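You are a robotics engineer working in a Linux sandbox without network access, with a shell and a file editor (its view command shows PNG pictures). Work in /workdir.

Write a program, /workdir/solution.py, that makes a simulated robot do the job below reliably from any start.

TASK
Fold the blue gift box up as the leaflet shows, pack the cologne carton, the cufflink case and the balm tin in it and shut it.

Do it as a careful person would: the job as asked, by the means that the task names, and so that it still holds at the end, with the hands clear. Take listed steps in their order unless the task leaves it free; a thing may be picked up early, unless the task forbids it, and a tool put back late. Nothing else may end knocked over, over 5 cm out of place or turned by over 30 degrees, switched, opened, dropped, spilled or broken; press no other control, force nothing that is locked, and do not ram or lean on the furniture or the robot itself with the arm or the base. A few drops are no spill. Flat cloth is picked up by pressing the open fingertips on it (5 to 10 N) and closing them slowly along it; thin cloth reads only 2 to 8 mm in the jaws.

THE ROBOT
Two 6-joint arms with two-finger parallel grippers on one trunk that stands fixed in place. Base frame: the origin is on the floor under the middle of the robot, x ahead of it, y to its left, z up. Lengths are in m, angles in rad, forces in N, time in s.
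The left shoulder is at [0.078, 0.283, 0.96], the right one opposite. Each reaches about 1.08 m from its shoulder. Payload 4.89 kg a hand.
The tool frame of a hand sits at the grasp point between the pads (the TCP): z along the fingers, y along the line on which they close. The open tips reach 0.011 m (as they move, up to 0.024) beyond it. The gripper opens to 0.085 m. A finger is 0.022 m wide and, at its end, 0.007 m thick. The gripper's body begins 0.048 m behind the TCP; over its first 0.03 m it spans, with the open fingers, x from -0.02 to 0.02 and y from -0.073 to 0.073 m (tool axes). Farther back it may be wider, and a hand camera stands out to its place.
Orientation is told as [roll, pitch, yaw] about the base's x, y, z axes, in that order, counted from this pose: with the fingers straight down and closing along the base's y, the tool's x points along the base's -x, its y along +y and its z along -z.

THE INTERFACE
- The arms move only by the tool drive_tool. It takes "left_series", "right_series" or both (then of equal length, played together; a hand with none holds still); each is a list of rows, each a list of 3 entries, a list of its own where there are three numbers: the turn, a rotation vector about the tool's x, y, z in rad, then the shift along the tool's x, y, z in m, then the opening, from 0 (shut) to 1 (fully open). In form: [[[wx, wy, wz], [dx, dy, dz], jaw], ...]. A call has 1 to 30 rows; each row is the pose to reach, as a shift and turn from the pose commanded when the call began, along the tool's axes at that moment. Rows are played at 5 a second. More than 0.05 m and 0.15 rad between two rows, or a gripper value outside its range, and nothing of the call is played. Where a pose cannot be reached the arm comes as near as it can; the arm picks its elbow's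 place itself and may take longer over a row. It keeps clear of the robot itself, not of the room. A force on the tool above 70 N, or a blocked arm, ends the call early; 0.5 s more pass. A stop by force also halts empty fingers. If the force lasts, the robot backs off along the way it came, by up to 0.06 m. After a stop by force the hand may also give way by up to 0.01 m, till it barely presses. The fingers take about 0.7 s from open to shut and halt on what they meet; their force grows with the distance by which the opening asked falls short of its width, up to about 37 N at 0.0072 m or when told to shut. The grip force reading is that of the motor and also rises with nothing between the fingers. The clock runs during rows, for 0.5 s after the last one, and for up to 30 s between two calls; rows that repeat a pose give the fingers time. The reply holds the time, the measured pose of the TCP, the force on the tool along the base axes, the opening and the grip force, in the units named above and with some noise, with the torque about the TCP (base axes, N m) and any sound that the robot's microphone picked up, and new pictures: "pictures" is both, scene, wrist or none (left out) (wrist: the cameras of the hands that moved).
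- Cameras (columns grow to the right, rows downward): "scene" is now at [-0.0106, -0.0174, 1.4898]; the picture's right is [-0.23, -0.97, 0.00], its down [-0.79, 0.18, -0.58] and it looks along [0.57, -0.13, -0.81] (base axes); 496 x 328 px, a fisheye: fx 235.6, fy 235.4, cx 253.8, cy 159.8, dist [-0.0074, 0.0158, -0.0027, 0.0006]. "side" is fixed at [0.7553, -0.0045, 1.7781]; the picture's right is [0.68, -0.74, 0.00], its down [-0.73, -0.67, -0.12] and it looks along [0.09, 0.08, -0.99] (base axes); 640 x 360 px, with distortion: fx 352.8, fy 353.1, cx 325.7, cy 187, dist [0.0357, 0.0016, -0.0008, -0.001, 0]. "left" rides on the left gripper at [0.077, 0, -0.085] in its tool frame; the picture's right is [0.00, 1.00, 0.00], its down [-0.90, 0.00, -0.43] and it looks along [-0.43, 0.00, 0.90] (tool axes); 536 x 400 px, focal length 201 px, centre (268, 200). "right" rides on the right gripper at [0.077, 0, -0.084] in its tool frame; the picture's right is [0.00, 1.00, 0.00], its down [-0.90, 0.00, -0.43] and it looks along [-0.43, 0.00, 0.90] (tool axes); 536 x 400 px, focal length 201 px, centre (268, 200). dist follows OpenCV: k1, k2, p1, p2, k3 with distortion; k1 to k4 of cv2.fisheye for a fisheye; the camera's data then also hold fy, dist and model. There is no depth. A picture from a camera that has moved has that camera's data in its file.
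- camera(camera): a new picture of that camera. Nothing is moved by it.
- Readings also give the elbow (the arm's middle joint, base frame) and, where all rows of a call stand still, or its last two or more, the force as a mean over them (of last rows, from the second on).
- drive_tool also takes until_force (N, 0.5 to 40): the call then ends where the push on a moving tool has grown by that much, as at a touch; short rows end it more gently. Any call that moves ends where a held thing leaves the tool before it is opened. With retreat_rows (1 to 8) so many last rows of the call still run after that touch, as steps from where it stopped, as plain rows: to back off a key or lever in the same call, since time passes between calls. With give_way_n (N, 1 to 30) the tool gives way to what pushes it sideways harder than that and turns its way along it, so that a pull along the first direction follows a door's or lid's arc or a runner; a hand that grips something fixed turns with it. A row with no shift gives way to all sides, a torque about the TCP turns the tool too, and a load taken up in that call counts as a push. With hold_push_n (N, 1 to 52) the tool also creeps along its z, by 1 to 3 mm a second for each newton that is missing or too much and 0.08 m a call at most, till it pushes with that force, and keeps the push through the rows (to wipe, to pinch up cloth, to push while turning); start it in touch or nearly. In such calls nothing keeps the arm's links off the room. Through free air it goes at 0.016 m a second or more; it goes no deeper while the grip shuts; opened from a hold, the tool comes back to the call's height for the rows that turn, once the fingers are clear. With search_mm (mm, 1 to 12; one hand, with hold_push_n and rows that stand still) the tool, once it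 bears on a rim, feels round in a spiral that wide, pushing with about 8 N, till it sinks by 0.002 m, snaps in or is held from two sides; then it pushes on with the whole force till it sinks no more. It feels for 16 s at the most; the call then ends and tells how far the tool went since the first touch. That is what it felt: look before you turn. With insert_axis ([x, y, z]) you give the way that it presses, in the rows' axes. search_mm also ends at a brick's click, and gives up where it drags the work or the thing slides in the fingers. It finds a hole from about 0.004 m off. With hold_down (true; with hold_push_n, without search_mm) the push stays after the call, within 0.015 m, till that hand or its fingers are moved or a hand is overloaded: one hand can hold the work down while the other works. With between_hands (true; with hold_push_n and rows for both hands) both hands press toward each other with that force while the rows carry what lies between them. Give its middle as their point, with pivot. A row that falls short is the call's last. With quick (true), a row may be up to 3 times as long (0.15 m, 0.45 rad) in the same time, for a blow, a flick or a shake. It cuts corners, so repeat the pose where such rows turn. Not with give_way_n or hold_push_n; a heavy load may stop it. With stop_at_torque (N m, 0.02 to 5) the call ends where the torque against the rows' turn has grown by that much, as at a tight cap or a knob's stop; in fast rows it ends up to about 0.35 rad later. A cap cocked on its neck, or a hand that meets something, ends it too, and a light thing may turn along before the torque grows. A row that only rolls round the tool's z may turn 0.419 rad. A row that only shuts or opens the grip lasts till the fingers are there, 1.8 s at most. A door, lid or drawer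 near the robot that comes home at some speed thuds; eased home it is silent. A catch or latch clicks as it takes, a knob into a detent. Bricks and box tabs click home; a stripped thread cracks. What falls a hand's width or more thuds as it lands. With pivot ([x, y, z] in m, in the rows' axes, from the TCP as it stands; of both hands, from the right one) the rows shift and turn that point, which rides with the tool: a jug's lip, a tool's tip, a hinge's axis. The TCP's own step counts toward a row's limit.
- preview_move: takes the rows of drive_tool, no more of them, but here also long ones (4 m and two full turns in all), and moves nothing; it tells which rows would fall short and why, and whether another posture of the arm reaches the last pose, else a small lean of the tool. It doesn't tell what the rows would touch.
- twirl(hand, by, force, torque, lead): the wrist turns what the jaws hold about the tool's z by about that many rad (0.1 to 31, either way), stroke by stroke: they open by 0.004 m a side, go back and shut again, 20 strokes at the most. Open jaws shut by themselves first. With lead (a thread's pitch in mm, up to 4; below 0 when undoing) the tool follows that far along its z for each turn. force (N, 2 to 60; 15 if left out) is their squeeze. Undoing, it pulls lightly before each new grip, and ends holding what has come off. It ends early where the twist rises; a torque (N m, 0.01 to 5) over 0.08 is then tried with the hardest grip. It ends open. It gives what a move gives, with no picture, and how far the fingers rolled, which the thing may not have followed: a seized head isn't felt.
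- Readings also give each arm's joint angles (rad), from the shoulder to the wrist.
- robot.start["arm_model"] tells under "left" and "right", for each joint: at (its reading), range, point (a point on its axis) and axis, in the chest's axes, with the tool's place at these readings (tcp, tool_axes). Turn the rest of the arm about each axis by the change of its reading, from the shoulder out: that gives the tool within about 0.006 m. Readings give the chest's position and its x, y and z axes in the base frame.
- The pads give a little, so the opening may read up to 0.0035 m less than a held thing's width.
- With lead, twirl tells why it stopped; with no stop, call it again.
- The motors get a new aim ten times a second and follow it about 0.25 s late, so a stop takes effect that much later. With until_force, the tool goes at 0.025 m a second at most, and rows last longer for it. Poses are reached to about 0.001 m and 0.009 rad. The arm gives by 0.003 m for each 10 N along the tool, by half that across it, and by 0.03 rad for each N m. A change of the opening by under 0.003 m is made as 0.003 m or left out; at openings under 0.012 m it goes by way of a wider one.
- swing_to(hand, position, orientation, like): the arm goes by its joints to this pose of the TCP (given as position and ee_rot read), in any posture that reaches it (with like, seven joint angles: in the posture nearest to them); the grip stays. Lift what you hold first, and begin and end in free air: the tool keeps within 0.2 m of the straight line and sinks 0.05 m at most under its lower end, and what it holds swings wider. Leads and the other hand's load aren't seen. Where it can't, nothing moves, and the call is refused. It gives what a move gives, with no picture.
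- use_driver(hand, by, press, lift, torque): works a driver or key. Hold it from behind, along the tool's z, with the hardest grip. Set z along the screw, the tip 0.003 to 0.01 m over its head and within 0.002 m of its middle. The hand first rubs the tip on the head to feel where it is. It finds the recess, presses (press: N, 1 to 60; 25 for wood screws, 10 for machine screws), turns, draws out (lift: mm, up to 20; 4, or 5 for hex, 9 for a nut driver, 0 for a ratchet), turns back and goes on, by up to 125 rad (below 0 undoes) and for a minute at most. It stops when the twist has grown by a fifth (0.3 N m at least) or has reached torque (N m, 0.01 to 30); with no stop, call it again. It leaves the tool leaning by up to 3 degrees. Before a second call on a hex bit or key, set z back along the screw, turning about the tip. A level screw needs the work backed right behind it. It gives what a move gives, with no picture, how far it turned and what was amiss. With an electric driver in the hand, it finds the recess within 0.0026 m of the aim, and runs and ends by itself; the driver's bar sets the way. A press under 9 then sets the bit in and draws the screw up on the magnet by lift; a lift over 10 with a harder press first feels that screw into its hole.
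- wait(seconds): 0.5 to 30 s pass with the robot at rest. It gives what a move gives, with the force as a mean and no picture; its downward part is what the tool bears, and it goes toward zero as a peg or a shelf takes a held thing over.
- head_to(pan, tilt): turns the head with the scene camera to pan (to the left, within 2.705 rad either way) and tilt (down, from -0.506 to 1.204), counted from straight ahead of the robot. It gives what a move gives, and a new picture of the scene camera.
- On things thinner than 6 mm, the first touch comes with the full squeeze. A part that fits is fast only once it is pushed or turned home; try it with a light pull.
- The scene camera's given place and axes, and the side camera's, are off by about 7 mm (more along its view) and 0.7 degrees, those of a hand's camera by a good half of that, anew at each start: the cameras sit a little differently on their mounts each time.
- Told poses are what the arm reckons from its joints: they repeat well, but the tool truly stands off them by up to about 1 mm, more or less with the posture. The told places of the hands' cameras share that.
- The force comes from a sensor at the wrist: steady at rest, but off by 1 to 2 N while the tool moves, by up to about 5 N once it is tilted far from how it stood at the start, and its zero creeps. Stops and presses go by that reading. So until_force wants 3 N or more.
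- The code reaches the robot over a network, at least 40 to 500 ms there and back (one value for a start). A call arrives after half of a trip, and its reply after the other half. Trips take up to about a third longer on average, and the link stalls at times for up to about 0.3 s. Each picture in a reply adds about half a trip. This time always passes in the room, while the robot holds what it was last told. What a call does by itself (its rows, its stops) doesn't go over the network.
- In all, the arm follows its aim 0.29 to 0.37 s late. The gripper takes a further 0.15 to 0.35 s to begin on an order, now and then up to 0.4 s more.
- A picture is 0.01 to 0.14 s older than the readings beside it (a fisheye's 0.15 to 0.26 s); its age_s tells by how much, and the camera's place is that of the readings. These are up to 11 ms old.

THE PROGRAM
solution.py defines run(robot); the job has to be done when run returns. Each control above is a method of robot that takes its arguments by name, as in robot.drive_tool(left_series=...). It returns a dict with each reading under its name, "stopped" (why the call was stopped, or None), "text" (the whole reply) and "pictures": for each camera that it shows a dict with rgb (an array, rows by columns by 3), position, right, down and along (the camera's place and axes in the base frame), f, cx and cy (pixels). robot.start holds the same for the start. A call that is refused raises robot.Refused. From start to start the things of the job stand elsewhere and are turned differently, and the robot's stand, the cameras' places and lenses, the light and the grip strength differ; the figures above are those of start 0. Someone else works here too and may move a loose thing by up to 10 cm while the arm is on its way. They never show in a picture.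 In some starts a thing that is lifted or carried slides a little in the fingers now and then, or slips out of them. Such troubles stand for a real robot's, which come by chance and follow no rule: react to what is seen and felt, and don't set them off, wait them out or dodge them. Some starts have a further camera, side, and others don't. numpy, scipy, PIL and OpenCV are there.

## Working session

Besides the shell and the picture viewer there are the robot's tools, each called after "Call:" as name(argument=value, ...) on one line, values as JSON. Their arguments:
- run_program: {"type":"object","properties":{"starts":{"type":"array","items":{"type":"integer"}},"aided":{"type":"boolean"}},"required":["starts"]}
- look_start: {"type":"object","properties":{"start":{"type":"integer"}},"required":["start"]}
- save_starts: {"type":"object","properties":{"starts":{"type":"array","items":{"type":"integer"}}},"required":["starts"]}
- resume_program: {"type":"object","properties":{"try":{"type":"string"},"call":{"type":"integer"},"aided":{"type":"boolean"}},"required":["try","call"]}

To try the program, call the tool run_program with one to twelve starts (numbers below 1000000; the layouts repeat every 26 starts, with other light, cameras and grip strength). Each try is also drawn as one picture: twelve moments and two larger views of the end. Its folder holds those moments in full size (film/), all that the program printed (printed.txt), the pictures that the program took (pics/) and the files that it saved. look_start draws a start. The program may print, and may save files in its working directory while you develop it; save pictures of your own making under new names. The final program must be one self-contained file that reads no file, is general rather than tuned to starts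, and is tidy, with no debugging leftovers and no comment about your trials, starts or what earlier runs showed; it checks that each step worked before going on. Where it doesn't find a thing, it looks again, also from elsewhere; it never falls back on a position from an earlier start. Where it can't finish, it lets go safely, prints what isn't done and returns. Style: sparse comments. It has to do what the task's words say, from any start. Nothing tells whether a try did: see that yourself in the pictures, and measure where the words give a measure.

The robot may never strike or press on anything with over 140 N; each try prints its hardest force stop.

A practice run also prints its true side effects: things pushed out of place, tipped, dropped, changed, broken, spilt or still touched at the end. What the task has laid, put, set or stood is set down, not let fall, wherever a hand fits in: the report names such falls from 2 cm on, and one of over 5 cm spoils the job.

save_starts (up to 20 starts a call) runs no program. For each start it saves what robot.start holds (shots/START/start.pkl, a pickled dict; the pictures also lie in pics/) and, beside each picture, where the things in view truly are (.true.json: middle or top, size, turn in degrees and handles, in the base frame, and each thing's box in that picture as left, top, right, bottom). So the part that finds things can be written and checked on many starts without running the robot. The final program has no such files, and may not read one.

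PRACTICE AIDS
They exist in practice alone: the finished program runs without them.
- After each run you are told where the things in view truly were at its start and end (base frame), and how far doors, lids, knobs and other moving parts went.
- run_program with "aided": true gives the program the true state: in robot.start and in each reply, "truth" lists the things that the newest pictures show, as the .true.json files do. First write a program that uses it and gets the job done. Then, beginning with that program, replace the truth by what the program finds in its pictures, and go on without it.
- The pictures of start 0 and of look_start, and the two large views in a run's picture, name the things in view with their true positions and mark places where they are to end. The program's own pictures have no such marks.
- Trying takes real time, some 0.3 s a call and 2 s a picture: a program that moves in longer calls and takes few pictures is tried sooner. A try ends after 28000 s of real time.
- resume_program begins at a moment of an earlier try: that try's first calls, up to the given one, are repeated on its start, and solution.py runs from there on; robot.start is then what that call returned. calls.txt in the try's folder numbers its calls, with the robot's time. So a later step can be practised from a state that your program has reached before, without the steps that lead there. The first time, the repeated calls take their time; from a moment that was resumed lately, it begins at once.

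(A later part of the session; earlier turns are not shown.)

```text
truly, at the end (base frame, m): blue gift box middle [0.613, 0.03, 0.741], turned -28.0 degrees; cologne carton middle [0.615, 0.033, 0.754], turned 63.0 degrees; blue gift box inside top [0.614, 0.032, 0.743], turned -28.0 degrees; cufflink case middle [0.658, 0.012, 0.754], turned 61.0 degrees; balm tin middle [0.571, 0.058, 0.753], turned -5.0 degrees; blue gift box wall top middle [0.584, -0.024, 0.794], turned to 91.9 degrees (shut 90.0, open 0.0); blue gift box right front ear middle [0.639, -0.052, 0.767], turned to 89.6 degrees (shut 90.0, open 0.0); blue gift box front wall middle [0.583, -0.027, 0.768], turned to 89.5 degrees (shut 90.0, open 0.0); blue gift box inner wall middle [0.586, -0.02, 0.768], turned to 87.4 degrees (shut 90.0, open 0.0); blue gift box lid flap middle [0.588, -0.016, 0.767], turned to 85.0 degrees (shut 90.0, open 0.0); blue gift box lid middle [0.616, 0.036, 0.792], turned to 94.8 degrees (shut 90.0, open 0.0); blue gift box right back ear middle [0.695, 0.055, 0.767], turned to 90.3 degrees (shut 90.0, open 0.0); blue gift box back wall middle [0.643, 0.088, 0.768], turned to 87.8 degrees (shut 90.0, open 0.0); blue gift box left front ear middle [0.53, 0.005, 0.768], turned to 89.6 degrees (shut 90.0, open 0.0); blue gift box right lid wing middle [0.69, -0.005, 0.772], turned to 95.5 degrees (shut 90.0, open 0.0); blue gift box right side middle [0.693, -0.012, 0.768], turned to 91.2 degrees (shut 90.0, open 0.0)
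truly, parts that move: blue gift box left lid wing turns from 90 (shut) to 0 (open) degrees: 0 at the start, 0 to 160.7 on the way, 96.4 at the end; blue gift box left back ear turns from 90 (shut) to 0 (open) degrees: 0 at the start, -40.2 to 161.7 on the way, 90.2 at the end; blue gift box lid turns from 90 (shut) to 0 (open) degrees: -0 at the start, -0 to 94.8 on the way, 94.8 at the end; blue gift box lid flap turns from 90 (shut) to 0 (open) degrees: -0 at the start, -0 to 108.5 on the way, 85 at the end; blue gift box back wall turns from 90 (shut) to 0 (open) degrees: -0 at the start, -0.1 to 90.6 on the way, 87.8 at the end; blue gift box left side turns from 90 (shut) to 0 (open) degrees: -0 at the start, -0 to 149.6 on the way, 90.8 at the end; blue gift box right lid wing turns from 90 (shut) to 0 (open) degrees: 0 at the start, 0 to 159.4 on the way, 95.5 at the end; blue gift box right front ear turns from 90 (shut) to 0 (open) degrees: -0 at the start, -44.5 to 158.9 on the way, 89.6 at the end
The box is folded, packed and shut.

start 112: the program ran to its end; ended at 1236 s after 483 calls; force stops 0; side effects: none; picture: runs/061_start112/film.png
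truly, at the start (base frame, m): blue gift box middle [0.66, 0.174, 0.741], turned 30.0 degrees; cologne carton middle [0.937, 0.145, 0.751], turned 8.0 degrees; blue gift box inside top [0.659, 0.176, 0.743], turned 30.0 degrees; cufflink case middle [0.441, 0.189, 0.751], turned -159.0 degrees; balm tin middle [0.895, 0.227, 0.75], turned 34.0 degrees; blue gift box right lid wing middle [0.663, 0.383, 0.741], turned to 0.0 degrees (shut 90.0, open 0.0); blue gift box lid flap middle [0.532, 0.397, 0.741], turned to -0.0 degrees (shut 90.0, open 0.0); blue gift box lid middle [0.572, 0.327, 0.741], turned to -0.0 degrees (shut 90.0, open 0.0); gift box leaflet middle [0.762, 0.576, 0.873], turned -4.0 degrees; blue gift box right back ear middle [0.717, 0.311, 0.741], turned to 0.0 degrees (shut 90.0, open 0.0); blue gift box back wall middle [0.615, 0.253, 0.741], turned to -0.0 degrees (shut 90.0, open 0.0); blue gift box left lid wing middle [0.478, 0.277, 0.741], turned to 0.0 degrees (shut 90.0, open 0.0); blue gift box left front ear middle [0.602, 0.037, 0.741], turned to -0.0 degrees (shut 90.0, open 0.0); blue gift box inner wall middle [0.734, 0.044, 0.741], turned to -0.0 degrees (shut 90.0, open 0.0); blue gift box left back ear middle [0.512, 0.194, 0.741], turned to 0.0 degrees (shut 90.0, open 0.0); blue gift box right side middle [0.762, 0.233, 0.741], turned to -0.0 degrees (shut 90.0, open 0.0)
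truly, at the end (base frame, m): blue gift box middle [0.641, 0.075, 0.741], turned -1.0 degrees; cologne carton middle [0.641, 0.079, 0.754], turned 90.0 degrees; blue gift box inside top [0.641, 0.077, 0.743], turned -1.0 degrees; cufflink case middle [0.689, 0.079, 0.754], turned 179.0 degrees; balm tin middle [0.591, 0.081, 0.753], turned 29.0 degrees; blue gift box wall top middle [0.64, 0.014, 0.795], turned to 87.9 degrees (shut 90.0, open 0.0); blue gift box right front ear middle [0.702, 0.013, 0.768], turned to 89.6 degrees (shut 90.0, open 0.0); blue gift box front wall middle [0.64, 0.01, 0.768], turned to 89.5 degrees (shut 90.0, open 0.0); blue gift box inner wall middle [0.64, 0.018, 0.769], turned to 91.3 degrees (shut 90.0, open 0.0); blue gift box lid flap middle [0.64, 0.022, 0.767], turned to 84.9 degrees (shut 90.0, open 0.0); blue gift box lid middle [0.641, 0.082, 0.792], turned to 94.8 degrees (shut 90.0, open 0.0); blue gift box back wall middle [0.642, 0.14, 0.768], turned to 87.8 degrees (shut 90.0, open 0.0); blue gift box right back ear middle [0.704, 0.135, 0.768], turned to 90.1 degrees (shut 90.0, open 0.0); blue gift box left front ear middle [0.578, 0.015, 0.768], turned to 89.6 degrees (shut 90.0, open 0.0); blue gift box right lid wing middle [0.726, 0.079, 0.772], turned to 96.3 degrees (shut 90.0, open 0.0); blue gift box right side middle [0.732, 0.074, 0.768], turned to 90.5 degrees (shut 90.0, open 0.0)
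truly, parts that move: blue gift box right lid wing turns from 90 (shut) to 0 (open) degrees: 0 at the start, 0 to 160.7 on the way, 96.3 at the end; blue gift box lid flap turns from 90 (shut) to 0 (open) degrees: -0 at the start, -0 to 111.3 on the way, 84.9 at the end; blue gift box lid turns from 90 (shut) to 0 (open) degrees: -0 at the start, -0 to 94.8 on the way, 94.8 at the end; blue gift box right back ear turns from 90 (shut) to 0 (open) degrees: 0 at the start, -43.6 to 161.3 on the way, 90.1 at the end; blue gift box back wall turns from 90 (shut) to 0 (open) degrees: -0 at the start, -0.4 to 90.6 on the way, 87.8 at the end; blue gift box left lid wing turns from 90 (shut) to 0 (open) degrees: 0 at the start, 0 to 156.7 on the way, 93.8 at the end; blue gift box left front ear turns from 90 (shut) to 0 (open) degrees: -0 at the start, -46.9 to 158.2 on the way, 89.6 at the end; blue gift box inner wall turns from 90 (shut) to 0 (open) degrees: -0 at the start, -0.1 to 108.7 on the way, 91.3 at the end
The box is folded, packed and shut.

start 113: the program ran to its end; ended at 1355 s after 523 calls; force stops 0; side effects: none; picture: runs/061_start113/film.png
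truly, at the start (base frame, m): blue gift box middle [0.684, 0.063, 0.741], turned -28.0 degrees; cologne carton middle [1.022, 0.028, 0.751], turned 103.0 degrees; blue gift box inside top [0.685, 0.064, 0.743], turned -28.0 degrees; cufflink case middle [0.475, -0.042, 0.751], turned 63.0 degrees; balm tin middle [0.917, 0.039, 0.75], turned -37.0 degrees; blue gift box right front ear middle [0.746, -0.073, 0.741], turned to -0.0 degrees (shut 90.0, open 0.0); blue gift box inner wall middle [0.613, -0.07, 0.741], turned to -0.0 degrees (shut 90.0, open 0.0); gift box leaflet middle [0.685, 0.521, 0.873], turned 9.0 degrees; blue gift box wall top middle [0.627, -0.044, 0.741], turned to -0.0 degrees (shut 90.0, open 0.0); blue gift box left lid wing middle [0.675, 0.271, 0.741], turned to 0.0 degrees (shut 90.0, open 0.0); blue gift box front wall middle [0.642, -0.017, 0.741], turned to -0.0 degrees (shut 90.0, open 0.0); blue gift box left back ear middle [0.623, 0.198, 0.741], turned to 0.0 degrees (shut 90.0, open 0.0); blue gift box right side middle [0.789, 0.007, 0.741], turned to -0.0 degrees (shut 90.0, open 0.0); blue gift box left side middle [0.58, 0.119, 0.741], turned to -0.0 degrees (shut 90.0, open 0.0); blue gift box lid middle [0.768, 0.218, 0.741], turned to -0.0 degrees (shut 90.0, open 0.0); blue gift box lid flap middle [0.806, 0.289, 0.741], turned to -0.0 degrees (shut 90.0, open 0.0)
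truly, at the end (base frame, m): blue gift box middle [0.7, 0.018, 0.741], turned -18.0 degrees; cologne carton middle [0.702, 0.021, 0.754], turned 72.0 degrees; blue gift box inside top [0.701, 0.02, 0.743], turned -18.0 degrees; cufflink case middle [0.747, 0.007, 0.754], turned 71.0 degrees; balm tin middle [0.655, 0.039, 0.753], turned -32.0 degrees; blue gift box wall top middle [0.681, -0.04, 0.794], turned to 92.0 degrees (shut 90.0, open 0.0); blue gift box right front ear middle [0.74, -0.059, 0.768], turned to 89.6 degrees (shut 90.0, open 0.0); blue gift box front wall middle [0.68, -0.043, 0.768], turned to 89.5 degrees (shut 90.0, open 0.0); blue gift box inner wall middle [0.682, -0.036, 0.768], turned to 87.3 degrees (shut 90.0, open 0.0); blue gift box lid flap middle [0.684, -0.032, 0.767], turned to 85.0 degrees (shut 90.0, open 0.0); blue gift box lid middle [0.702, 0.025, 0.792], turned to 94.8 degrees (shut 90.0, open 0.0); blue gift box right back ear middle [0.778, 0.057, 0.768], turned to 90.4 degrees (shut 90.0, open 0.0); blue gift box back wall middle [0.72, 0.08, 0.768], turned to 87.8 degrees (shut 90.0, open 0.0); blue gift box left front ear middle [0.623, -0.02, 0.768], turned to 89.6 degrees (shut 90.0, open 0.0); blue gift box right lid wing middle [0.783, -0.003, 0.772], turned to 95.4 degrees (shut 90.0, open 0.0); blue gift box right side middle [0.787, -0.01, 0.768], turned to 90.6 degrees (shut 90.0, open 0.0)
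truly, parts that move: blue gift box right front ear turns from 90 (shut) to 0 (open) degrees: -0 at the start, -46.5 to 155 on the way, 89.6 at the end; blue gift box inner wall turns from 90 (shut) to 0 (open) degrees: -0 at the start, -0 to 108.7 on the way, 87.3 at the end; blue gift box wall top turns from 90 (shut) to 0 (open) degrees: -0 at the start, -0.2 to 98.2 on the way, 92 at the end; blue gift box left lid wing turns from 90 (shut) to 0 (open) degrees: 0 at the start, 0 to 161.2 on the way, 96.6 at the end; blue gift box front wall turns from 90 (shut) to 0 (open) degrees: -0 at the start, -0 to 90.7 on the way, 89.5 at the end; blue gift box left back ear turns from 90 (shut) to 0 (open) degrees: 0 at the start, -37.3 to 163.6 on the way, 90.6 at the end; blue gift box right side turns from 90 (shut) to 0 (open) degrees: -0 at the start, -0 to 151.3 on the way, 90.6 at the end; blue gift box left side turns from 90 (shut) to 0 (open) degrees: -0 at the start, -0 to 148.9 on the way, 90.9 at the end
The box is folded, packed and shut.

start 115: the program ran to its end; ended at 1264 s after 481 calls; force stops 0; side effects: none; picture: runs/061_start115/film.png
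truly, at the start (base frame, m): blue gift box middle [0.689, 0.101, 0.741], turned -66.0 degrees; cologne carton middle [0.847, -0.195, 0.751], turned 5.0 degrees; blue gift box inside top [0.691, 0.102, 0.743], turned -66.0 degrees; cufflink case middle [0.417, 0.145, 0.751], turned -143.0 degrees; balm tin middle [0.71, -0.156, 0.75], turned -131.0 degrees; blue gift box left front ear middle [0.559, 0.173, 0.741], turned to -0.0 degrees (shut 90.0, open 0.0); blue gift box left side middle [0.642, 0.209, 0.741], turned to -0.0 degrees (shut 90.0, open 0.0); blue gift box wall top middle [0.579, 0.052, 0.741], turned to -0.0 degrees (shut 90.0, open 0.0); blue gift box front wall middle [0.606, 0.065, 0.741], turned to -0.0 degrees (shut 90.0, open 0.0); blue gift box inner wall middle [0.552, 0.04, 0.741], turned to -0.0 degrees (shut 90.0, open 0.0); blue gift box left back ear middle [0.724, 0.246, 0.741], turned to 0.0 degrees (shut 90.0, open 0.0); blue gift box back wall middle [0.772, 0.138, 0.741], turned to -0.0 degrees (shut 90.0, open 0.0); blue gift box right front ear middle [0.655, -0.043, 0.741], turned to -0.0 degrees (shut 90.0, open 0.0); blue gift box right side middle [0.737, -0.007, 0.741], turned to -0.0 degrees (shut 90.0, open 0.0); blue gift box left lid wing middle [0.81, 0.271, 0.741], turned to 0.0 degrees (shut 90.0, open 0.0); blue gift box lid middle [0.851, 0.173, 0.741], turned to -0.0 degrees (shut 90.0, open 0.0)
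truly, at the end (base frame, m): blue gift box middle [0.597, 0.05, 0.741], turned -65.0 degrees; cologne carton middle [0.598, 0.05, 0.754], turned 26.0 degrees; blue gift box inside top [0.599, 0.05, 0.743], turned -65.0 degrees; cufflink case middle [0.622, 0.007, 0.754], turned 116.0 degrees; balm tin middle [0.579, 0.095, 0.753], turned 169.0 degrees; blue gift box wall top middle [0.542, 0.023, 0.795], turned to 89.8 degrees (shut 90.0, open 0.0); blue gift box right front ear middle [0.569, -0.032, 0.768], turned to 89.6 degrees (shut 90.0, open 0.0); blue gift box front wall middle [0.539, 0.022, 0.768], turned to 89.5 degrees (shut 90.0, open 0.0); blue gift box inner wall middle [0.545, 0.025, 0.768], turned to 89.4 degrees (shut 90.0, open 0.0); blue gift box lid flap middle [0.549, 0.027, 0.766], turned to 85.0 degrees (shut 90.0, open 0.0); blue gift box lid middle [0.603, 0.053, 0.791], turned to 94.8 degrees (shut 90.0, open 0.0); blue gift box back wall middle [0.656, 0.078, 0.768], turned to 88.2 degrees (shut 90.0, open 0.0); blue gift box right back ear middle [0.677, 0.019, 0.768], turned to 93.7 degrees (shut 90.0, open 0.0); blue gift box left front ear middle [0.515, 0.08, 0.768], turned to 89.6 degrees (shut 90.0, open 0.0); blue gift box right lid wing middle [0.638, -0.025, 0.772], turned to 96.7 degrees (shut 90.0, open 0.0); blue gift box right side middle [0.636, -0.033, 0.768], turned to 90.5 degrees (shut 90.0, open 0.0)
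truly, parts that move: blue gift box left front ear turns from 90 (shut) to 0 (open) degrees: -0 at the start, -46.7 to 156.1 on the way, 89.6 at the end; blue gift box left side turns from 90 (shut) to 0 (open) degrees: -0 at the start, -0 to 151.3 on the way, 90.4 at the end; blue gift box wall top turns from 90 (shut) to 0 (open) degrees: -0 at the start, -0.3 to 98.2 on the way, 89.8 at the end; blue gift box front wall turns from 90 (shut) to 0 (open) degrees: -0 at the start, -0 to 90.6 on the way, 89.5 at the end; blue gift box inner wall turns from 90 (shut) to 0 (open) degrees: -0 at the start, -0 to 108.8 on the way, 89.4 at the end; blue gift box left back ear turns from 90 (shut) to 0 (open) degrees: 0 at the start, -46.6 to 162.4 on the way, 93.6 at the end; blue gift box back wall turns from 90 (shut) to 0 (open) degrees: -0 at the start, -0.3 to 90.6 on the way, 88.2 at the end; blue gift box right front ear turns from 90 (shut) to 0 (open) degrees: -0 at the start, -45.2 to 157.8 on the way, 89.6 at the end
The box is folded, packed and shut.

start 116: the program ran to its end; ended at 1160 s after 491 calls; force stops 0; side effects: none; picture: runs/061_start116/film.png
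truly, at the start (base frame, m): blue gift box middle [0.681, 0.02, 0.741], turned -14.0 degrees; cologne carton middle [0.962, 0.041, 0.751], turned 48.0 degrees; blue gift box inside top [0.681, 0.021, 0.743], turned -14.0 degrees; cufflink case middle [0.48, -0.092, 0.751], turned -100.0 degrees; balm tin middle [0.924, -0.073, 0.75], turned 72.0 degrees; blue gift box inner wall middle [0.645, -0.126, 0.741], turned to -0.0 degrees (shut 90.0, open 0.0); blue gift box wall top middle [0.652, -0.098, 0.741], turned to -0.0 degrees (shut 90.0, open 0.0); blue gift box front wall middle [0.659, -0.069, 0.741], turned to -0.0 degrees (shut 90.0, open 0.0); blue gift box right front ear middle [0.774, -0.096, 0.741], turned to -0.0 degrees (shut 90.0, open 0.0); blue gift box left front ear middle [0.545, -0.04, 0.741], turned to -0.0 degrees (shut 90.0, open 0.0); blue gift box left lid wing middle [0.62, 0.219, 0.741], turned to 0.0 degrees (shut 90.0, open 0.0); blue gift box right side middle [0.796, -0.008, 0.741], turned to -0.0 degrees (shut 90.0, open 0.0); blue gift box lid flap middle [0.741, 0.27, 0.741], turned to -0.0 degrees (shut 90.0, open 0.0); blue gift box lid middle [0.722, 0.191, 0.741], turned to -0.0 degrees (shut 90.0, open 0.0); blue gift box left back ear middle [0.587, 0.135, 0.741], turned to 0.0 degrees (shut 90.0, open 0.0); blue gift box back wall middle [0.702, 0.108, 0.741], turned to -0.0 degrees (shut 90.0, open 0.0)
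truly, at the end (base frame, m): blue gift box middle [0.693, -0.001, 0.741], turned -11.0 degrees; cologne carton middle [0.694, 0.002, 0.754], turned 80.0 degrees; blue gift box inside top [0.694, 0.0, 0.743], turned -11.0 degrees; cufflink case middle [0.742, -0.006, 0.754], turned -100.0 degrees; balm tin middle [0.644, 0.012, 0.753], turned 61.0 degrees; blue gift box wall top middle [0.682, -0.061, 0.795], turned to 86.9 degrees (shut 90.0, open 0.0); blue gift box right front ear middle [0.743, -0.073, 0.768], turned to 89.6 degrees (shut 90.0, open 0.0); blue gift box front wall middle [0.682, -0.065, 0.768], turned to 89.5 degrees (shut 90.0, open 0.0); blue gift box inner wall middle [0.683, -0.058, 0.769], turned to 92.3 degrees (shut 90.0, open 0.0); blue gift box lid flap middle [0.684, -0.053, 0.767], turned to 84.8 degrees (shut 90.0, open 0.0); blue gift box lid middle [0.695, 0.006, 0.792], turned to 95.0 degrees (shut 90.0, open 0.0); blue gift box back wall middle [0.705, 0.063, 0.768], turned to 87.8 degrees (shut 90.0, open 0.0); blue gift box right back ear middle [0.765, 0.047, 0.768], turned to 90.2 degrees (shut 90.0, open 0.0); blue gift box left front ear middle [0.621, -0.05, 0.768], turned to 89.6 degrees (shut 90.0, open 0.0); blue gift box right lid wing middle [0.778, -0.012, 0.772], turned to 96.1 degrees (shut 90.0, open 0.0); blue gift box right side middle [0.783, -0.018, 0.768], turned to 90.5 degrees (shut 90.0, open 0.0)
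truly, parts that move: blue gift box inner wall turns from 90 (shut) to 0 (open) degrees: -0 at the start, -0 to 109.2 on the way, 92.3 at the end; blue gift box wall top turns from 90 (shut) to 0 (open) degrees: -0 at the start, -0.3 to 98 on the way, 86.9 at the end; blue gift box front wall turns from 90 (shut) to 0 (open) degrees: -0 at the start, -0 to 90.6 on the way, 89.5 at the end; blue gift box right front ear turns from 90 (shut) to 0 (open) degrees: -0 at the start, -32.9 to 159 on the way, 89.6 at the end; blue gift box left front ear turns from 90 (shut) to 0 (open) degrees: -0 at the start, -43.2 to 159 on the way, 89.6 at the end; blue gift box left lid wing turns from 90 (shut) to 0 (open) degrees: 0 at the start, 0 to 158.3 on the way, 94.9 at the end; blue gift box right side turns from 90 (shut) to 0 (open) degrees: -0 at the start, -0 to 147.9 on the way, 90.5 at the end; blue gift box lid flap turns from 90 (shut) to 0 (open) degrees: -0 at the start, -0 to 112.4 on the way, 84.8 at the end
The box is folded, packed and shut.

start 117: the program ran to its end; ended at 1170 s after 469 calls; force stops 0; side effects: none; picture: runs/061_start117/film.png
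truly, at the start (base frame, m): blue gift box middle [0.659, 0.121, 0.741], turned -56.0 degrees; cologne carton middle [0.749, -0.119, 0.751], turned 79.0 degrees; blue gift box inside top [0.661, 0.122, 0.743], turned -56.0 degrees; cufflink case middle [0.434, 0.107, 0.751], turned -1.0 degrees; balm tin middle [0.86, -0.074, 0.75], turned -38.0 degrees; blue gift box left side middle [0.593, 0.218, 0.741], turned to -0.0 degrees (shut 90.0, open 0.0); blue gift box right front ear middle [0.651, -0.028, 0.741], turned to -0.0 degrees (shut 90.0, open 0.0); blue gift box left back ear middle [0.667, 0.269, 0.741], turned to 0.0 degrees (shut 90.0, open 0.0); blue gift box left front ear middle [0.518, 0.167, 0.741], turned to -0.0 degrees (shut 90.0, open 0.0); blue gift box left lid wing middle [0.747, 0.31, 0.741], turned to 0.0 degrees (shut 90.0, open 0.0); blue gift box right side middle [0.726, 0.023, 0.741], turned to -0.0 degrees (shut 90.0, open 0.0); blue gift box inner wall middle [0.535, 0.036, 0.741], turned to -0.0 degrees (shut 90.0, open 0.0); blue gift box back wall middle [0.734, 0.172, 0.741], turned to -0.0 degrees (shut 90.0, open 0.0); blue gift box wall top middle [0.56, 0.053, 0.741], turned to -0.0 degrees (shut 90.0, open 0.0); blue gift box front wall middle [0.584, 0.069, 0.741], turned to -0.0 degrees (shut 90.0, open 0.0); blue gift box lid middle [0.805, 0.22, 0.741], turned to -0.0 degrees (shut 90.0, open 0.0)
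truly, at the end (base frame, m): blue gift box middle [0.652, 0.099, 0.741], turned -22.0 degrees; cologne carton middle [0.654, 0.102, 0.754], turned 68.0 degrees; blue gift box inside top [0.653, 0.1, 0.743], turned -22.0 degrees; cufflink case middle [0.698, 0.085, 0.754], turned -22.0 degrees; balm tin middle [0.609, 0.121, 0.753], turned -61.0 degrees; blue gift box wall top middle [0.629, 0.042, 0.794], turned to 91.7 degrees (shut 90.0, open 0.0); blue gift box right front ear middle [0.687, 0.019, 0.768], turned to 89.6 degrees (shut 90.0, open 0.0); blue gift box front wall middle [0.628, 0.039, 0.768], turned to 89.5 degrees (shut 90.0, open 0.0); blue gift box inner wall middle [0.631, 0.046, 0.768], turned to 87.5 degrees (shut 90.0, open 0.0); blue gift box lid flap middle [0.632, 0.05, 0.768], turned to 85.5 degrees (shut 90.0, open 0.0); blue gift box lid middle [0.655, 0.105, 0.792], turned to 94.3 degrees (shut 90.0, open 0.0); blue gift box back wall middle [0.677, 0.159, 0.768], turned to 88.1 degrees (shut 90.0, open 0.0); blue gift box right back ear middle [0.732, 0.13, 0.768], turned to 93.0 degrees (shut 90.0, open 0.0); blue gift box left front ear middle [0.572, 0.065, 0.768], turned to 89.6 degrees (shut 90.0, open 0.0); blue gift box right lid wing middle [0.733, 0.071, 0.773], turned to 95.5 degrees (shut 90.0, open 0.0); blue gift box right side middle [0.737, 0.064, 0.768], turned to 90.5 degrees (shut 90.0, open 0.0)
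truly, parts that move: blue gift box left side turns from 90 (shut) to 0 (open) degrees: -0 at the start, -0 to 148.3 on the way, 90.3 at the end; blue gift box right front ear turns from 90 (shut) to 0 (open) degrees: -0 at the start, -43.8 to 157.1 on the way, 89.6 at the end; blue gift box left back ear turns from 90 (shut) to 0 (open) degrees: 0 at the start, -34.7 to 163.1 on the way, 93 at the end; blue gift box left front ear turns from 90 (shut) to 0 (open) degrees: -0 at the start, -34.7 to 161.8 on the way, 89.6 at the end; blue gift box left lid wing turns from 90 (shut) to 0 (open) degrees: 0 at the start, 0 to 159.8 on the way, 95.5 at the end; blue gift box right side turns from 90 (shut) to 0 (open) degrees: -0 at the start, -0 to 150.5 on the way, 90.5 at the end; blue gift box inner wall turns from 90 (shut) to 0 (open) degrees: -0 at the start, -0.1 to 108.9 on the way, 87.5 at the end; blue gift box back wall turns from 90 (shut) to 0 (open) degrees: -0 at the start, -0.2 to 90.6 on the way, 88.1 at the end
The box is folded, packed and shut.

start 123: the program ran to its end; ended at 1518 s after 632 calls; force stops 0; side effects: none; picture: runs/061_start123/film.png
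truly, at the start (base frame, m): blue gift box middle [0.717, 0.14, 0.741], turned -116.0 degrees; cologne carton middle [1.039, 0.084, 0.751], turned 91.0 degrees; blue gift box inside top [0.718, 0.14, 0.743], turned -116.0 degrees; cufflink case middle [0.72, -0.087, 0.751], turned 136.0 degrees; balm tin middle [1.019, -0.076, 0.75], turned -180.0 degrees; blue gift box inner wall middle [0.581, 0.205, 0.741], turned to -0.0 degrees (shut 90.0, open 0.0); blue gift box wall top middle [0.608, 0.193, 0.741], turned to -0.0 degrees (shut 90.0, open 0.0); blue gift box left front ear middle [0.687, 0.286, 0.741], turned to -0.0 degrees (shut 90.0, open 0.0); blue gift box front wall middle [0.635, 0.18, 0.741], turned to -0.0 degrees (shut 90.0, open 0.0); gift box leaflet middle [0.794, 0.439, 0.873], turned -15.0 degrees; blue gift box left side middle [0.768, 0.247, 0.741], turned to -0.0 degrees (shut 90.0, open 0.0); blue gift box right front ear middle [0.584, 0.073, 0.741], turned to -0.0 degrees (shut 90.0, open 0.0); blue gift box right side middle [0.666, 0.034, 0.741], turned to -0.0 degrees (shut 90.0, open 0.0); blue gift box right back ear middle [0.747, -0.005, 0.741], turned to 0.0 degrees (shut 90.0, open 0.0); blue gift box left back ear middle [0.849, 0.208, 0.741], turned to 0.0 degrees (shut 90.0, open 0.0); blue gift box back wall middle [0.799, 0.101, 0.741], turned to -0.0 degrees (shut 90.0, open 0.0)
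truly, at the end (base frame, m): blue gift box middle [0.669, 0.091, 0.741], turned -163.0 degrees; cologne carton middle [0.669, 0.089, 0.754], turned 107.0 degrees; blue gift box inside top [0.669, 0.09, 0.743], turned -163.0 degrees; cufflink case middle [0.622, 0.073, 0.754], turned 108.0 degrees; balm tin middle [0.717, 0.103, 0.753], turned -173.0 degrees; blue gift box wall top middle [0.651, 0.15, 0.795], turned to 86.3 degrees (shut 90.0, open 0.0); blue gift box right front ear middle [0.592, 0.131, 0.767], turned to 89.6 degrees (shut 90.0, open 0.0); blue gift box front wall middle [0.65, 0.153, 0.768], turned to 89.5 degrees (shut 90.0, open 0.0); blue gift box inner wall middle [0.652, 0.146, 0.769], turned to 92.9 degrees (shut 90.0, open 0.0); blue gift box lid flap middle [0.653, 0.142, 0.767], turned to 84.8 degrees (shut 90.0, open 0.0); blue gift box lid middle [0.671, 0.085, 0.792], turned to 95.0 degrees (shut 90.0, open 0.0); blue gift box back wall middle [0.688, 0.029, 0.768], turned to 87.8 degrees (shut 90.0, open 0.0); blue gift box right back ear middle [0.628, 0.016, 0.767], turned to 90.6 degrees (shut 90.0, open 0.0); blue gift box left front ear middle [0.71, 0.168, 0.768], turned to 89.6 degrees (shut 90.0, open 0.0); blue gift box right lid wing middle [0.589, 0.062, 0.772], turned to 95.7 degrees (shut 90.0, open 0.0); blue gift box right side middle [0.582, 0.065, 0.768], turned to 91.4 degrees (shut 90.0, open 0.0)
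truly, parts that move: blue gift box inner wall turns from 90 (shut) to 0 (open) degrees: -0 at the start, -0.2 to 108.9 on the way, 92.9 at the end; blue gift box wall top turns from 90 (shut) to 0 (open) degrees: -0 at the start, -0.5 to 98.3 on the way, 86.3 at the end; blue gift box left front ear turns from 90 (shut) to 0 (open) degrees: -0 at the start, -44.1 to 155.1 on the way, 89.6 at the end; blue gift box front wall turns from 90 (shut) to 0 (open) degrees: -0 at the start, -0 to 90.6 on the way, 89.5 at the end; blue gift box left side turns from 90 (shut) to 0 (open) degrees: -0 at the start, -0 to 150.6 on the way, 90.5 at the end; blue gift box right front ear turns from 90 (shut) to 0 (open) degrees: -0 at the start, -38.4 to 160 on the way, 89.6 at the end; blue gift box right side turns from 90 (shut) to 0 (open) degrees: -0 at the start, -0 to 149.2 on the way, 91.4 at the end; blue gift box right back ear turns from 90 (shut) to 0 (open) degrees: 0 at the start, -38.4 to 164.1 on the way, 90.6 at the end
The box is folded, packed and shut.
```

```bash
cd /workdir && md5sum solution.py runs/061_start*/solution.py | awk '{print $1}' | sort | uniq -c; cat runs/061_start*/printed.txt | sort | uniq -c; python3 - <<'E'
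import glob,cv2,numpy as np
tiles=[]
for f in sorted(glob.glob('/workdir/runs/061_start*/film.png')):
    im=cv2.imread(f); t=cv2.resize(im[400:600,960:1280],(400,250),interpolation=cv2.INTER_CUBIC)
    cv2.putText(t,f.split('_')[1].split('/')[0],(250,20),0,.6,(0,255,255),2); tiles.append(t)
cv2.imwrite('/workdir/v/ends.png',np.vstack([np.hstack(tiles[i:i+3]) for i in range(0,12,3)]))
E
```

```text
     13 93c6ae9d05655948adbea1b0350f4ff6
     12 The box is folded, packed and shut.
```

View /workdir/v/ends.png

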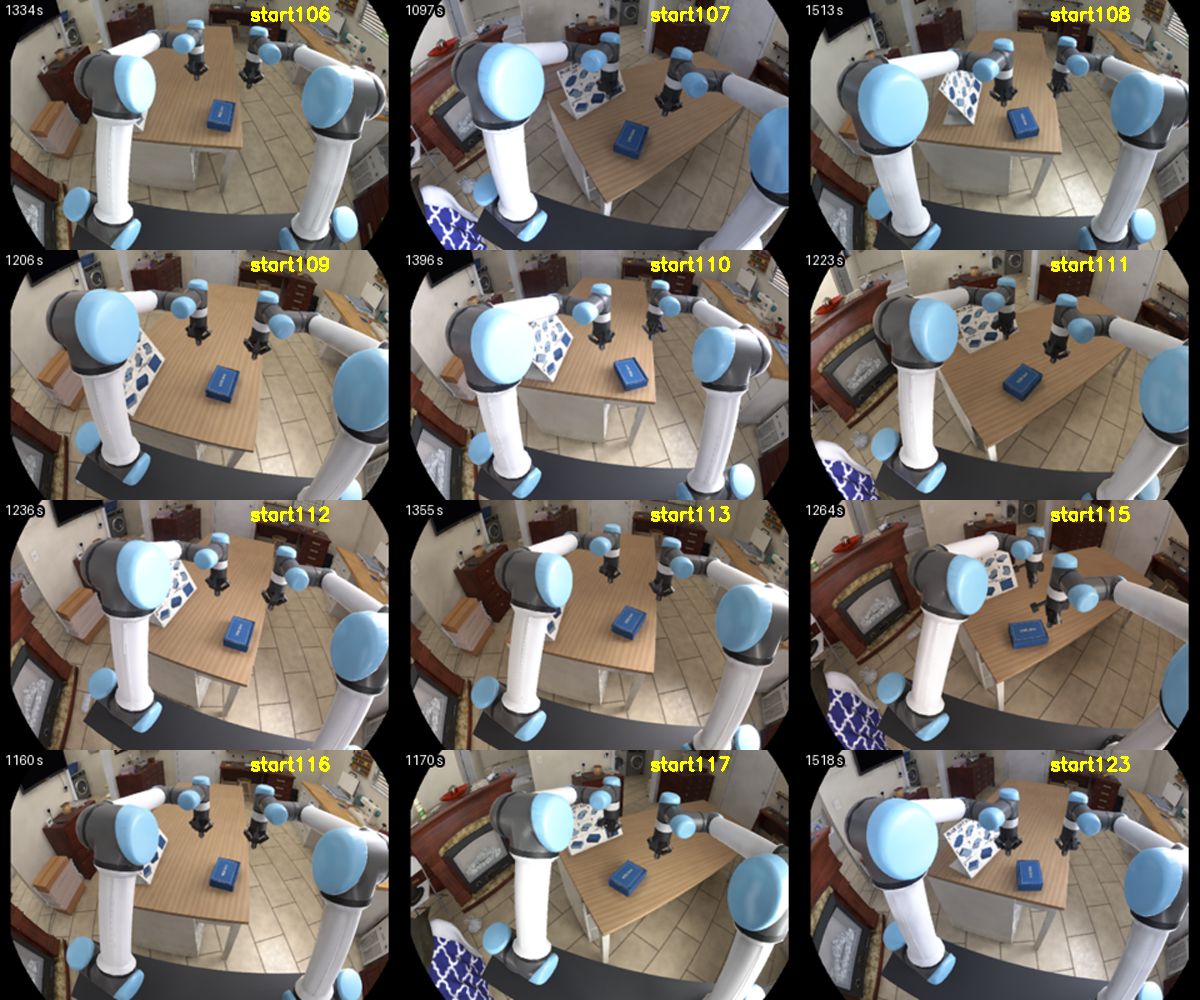

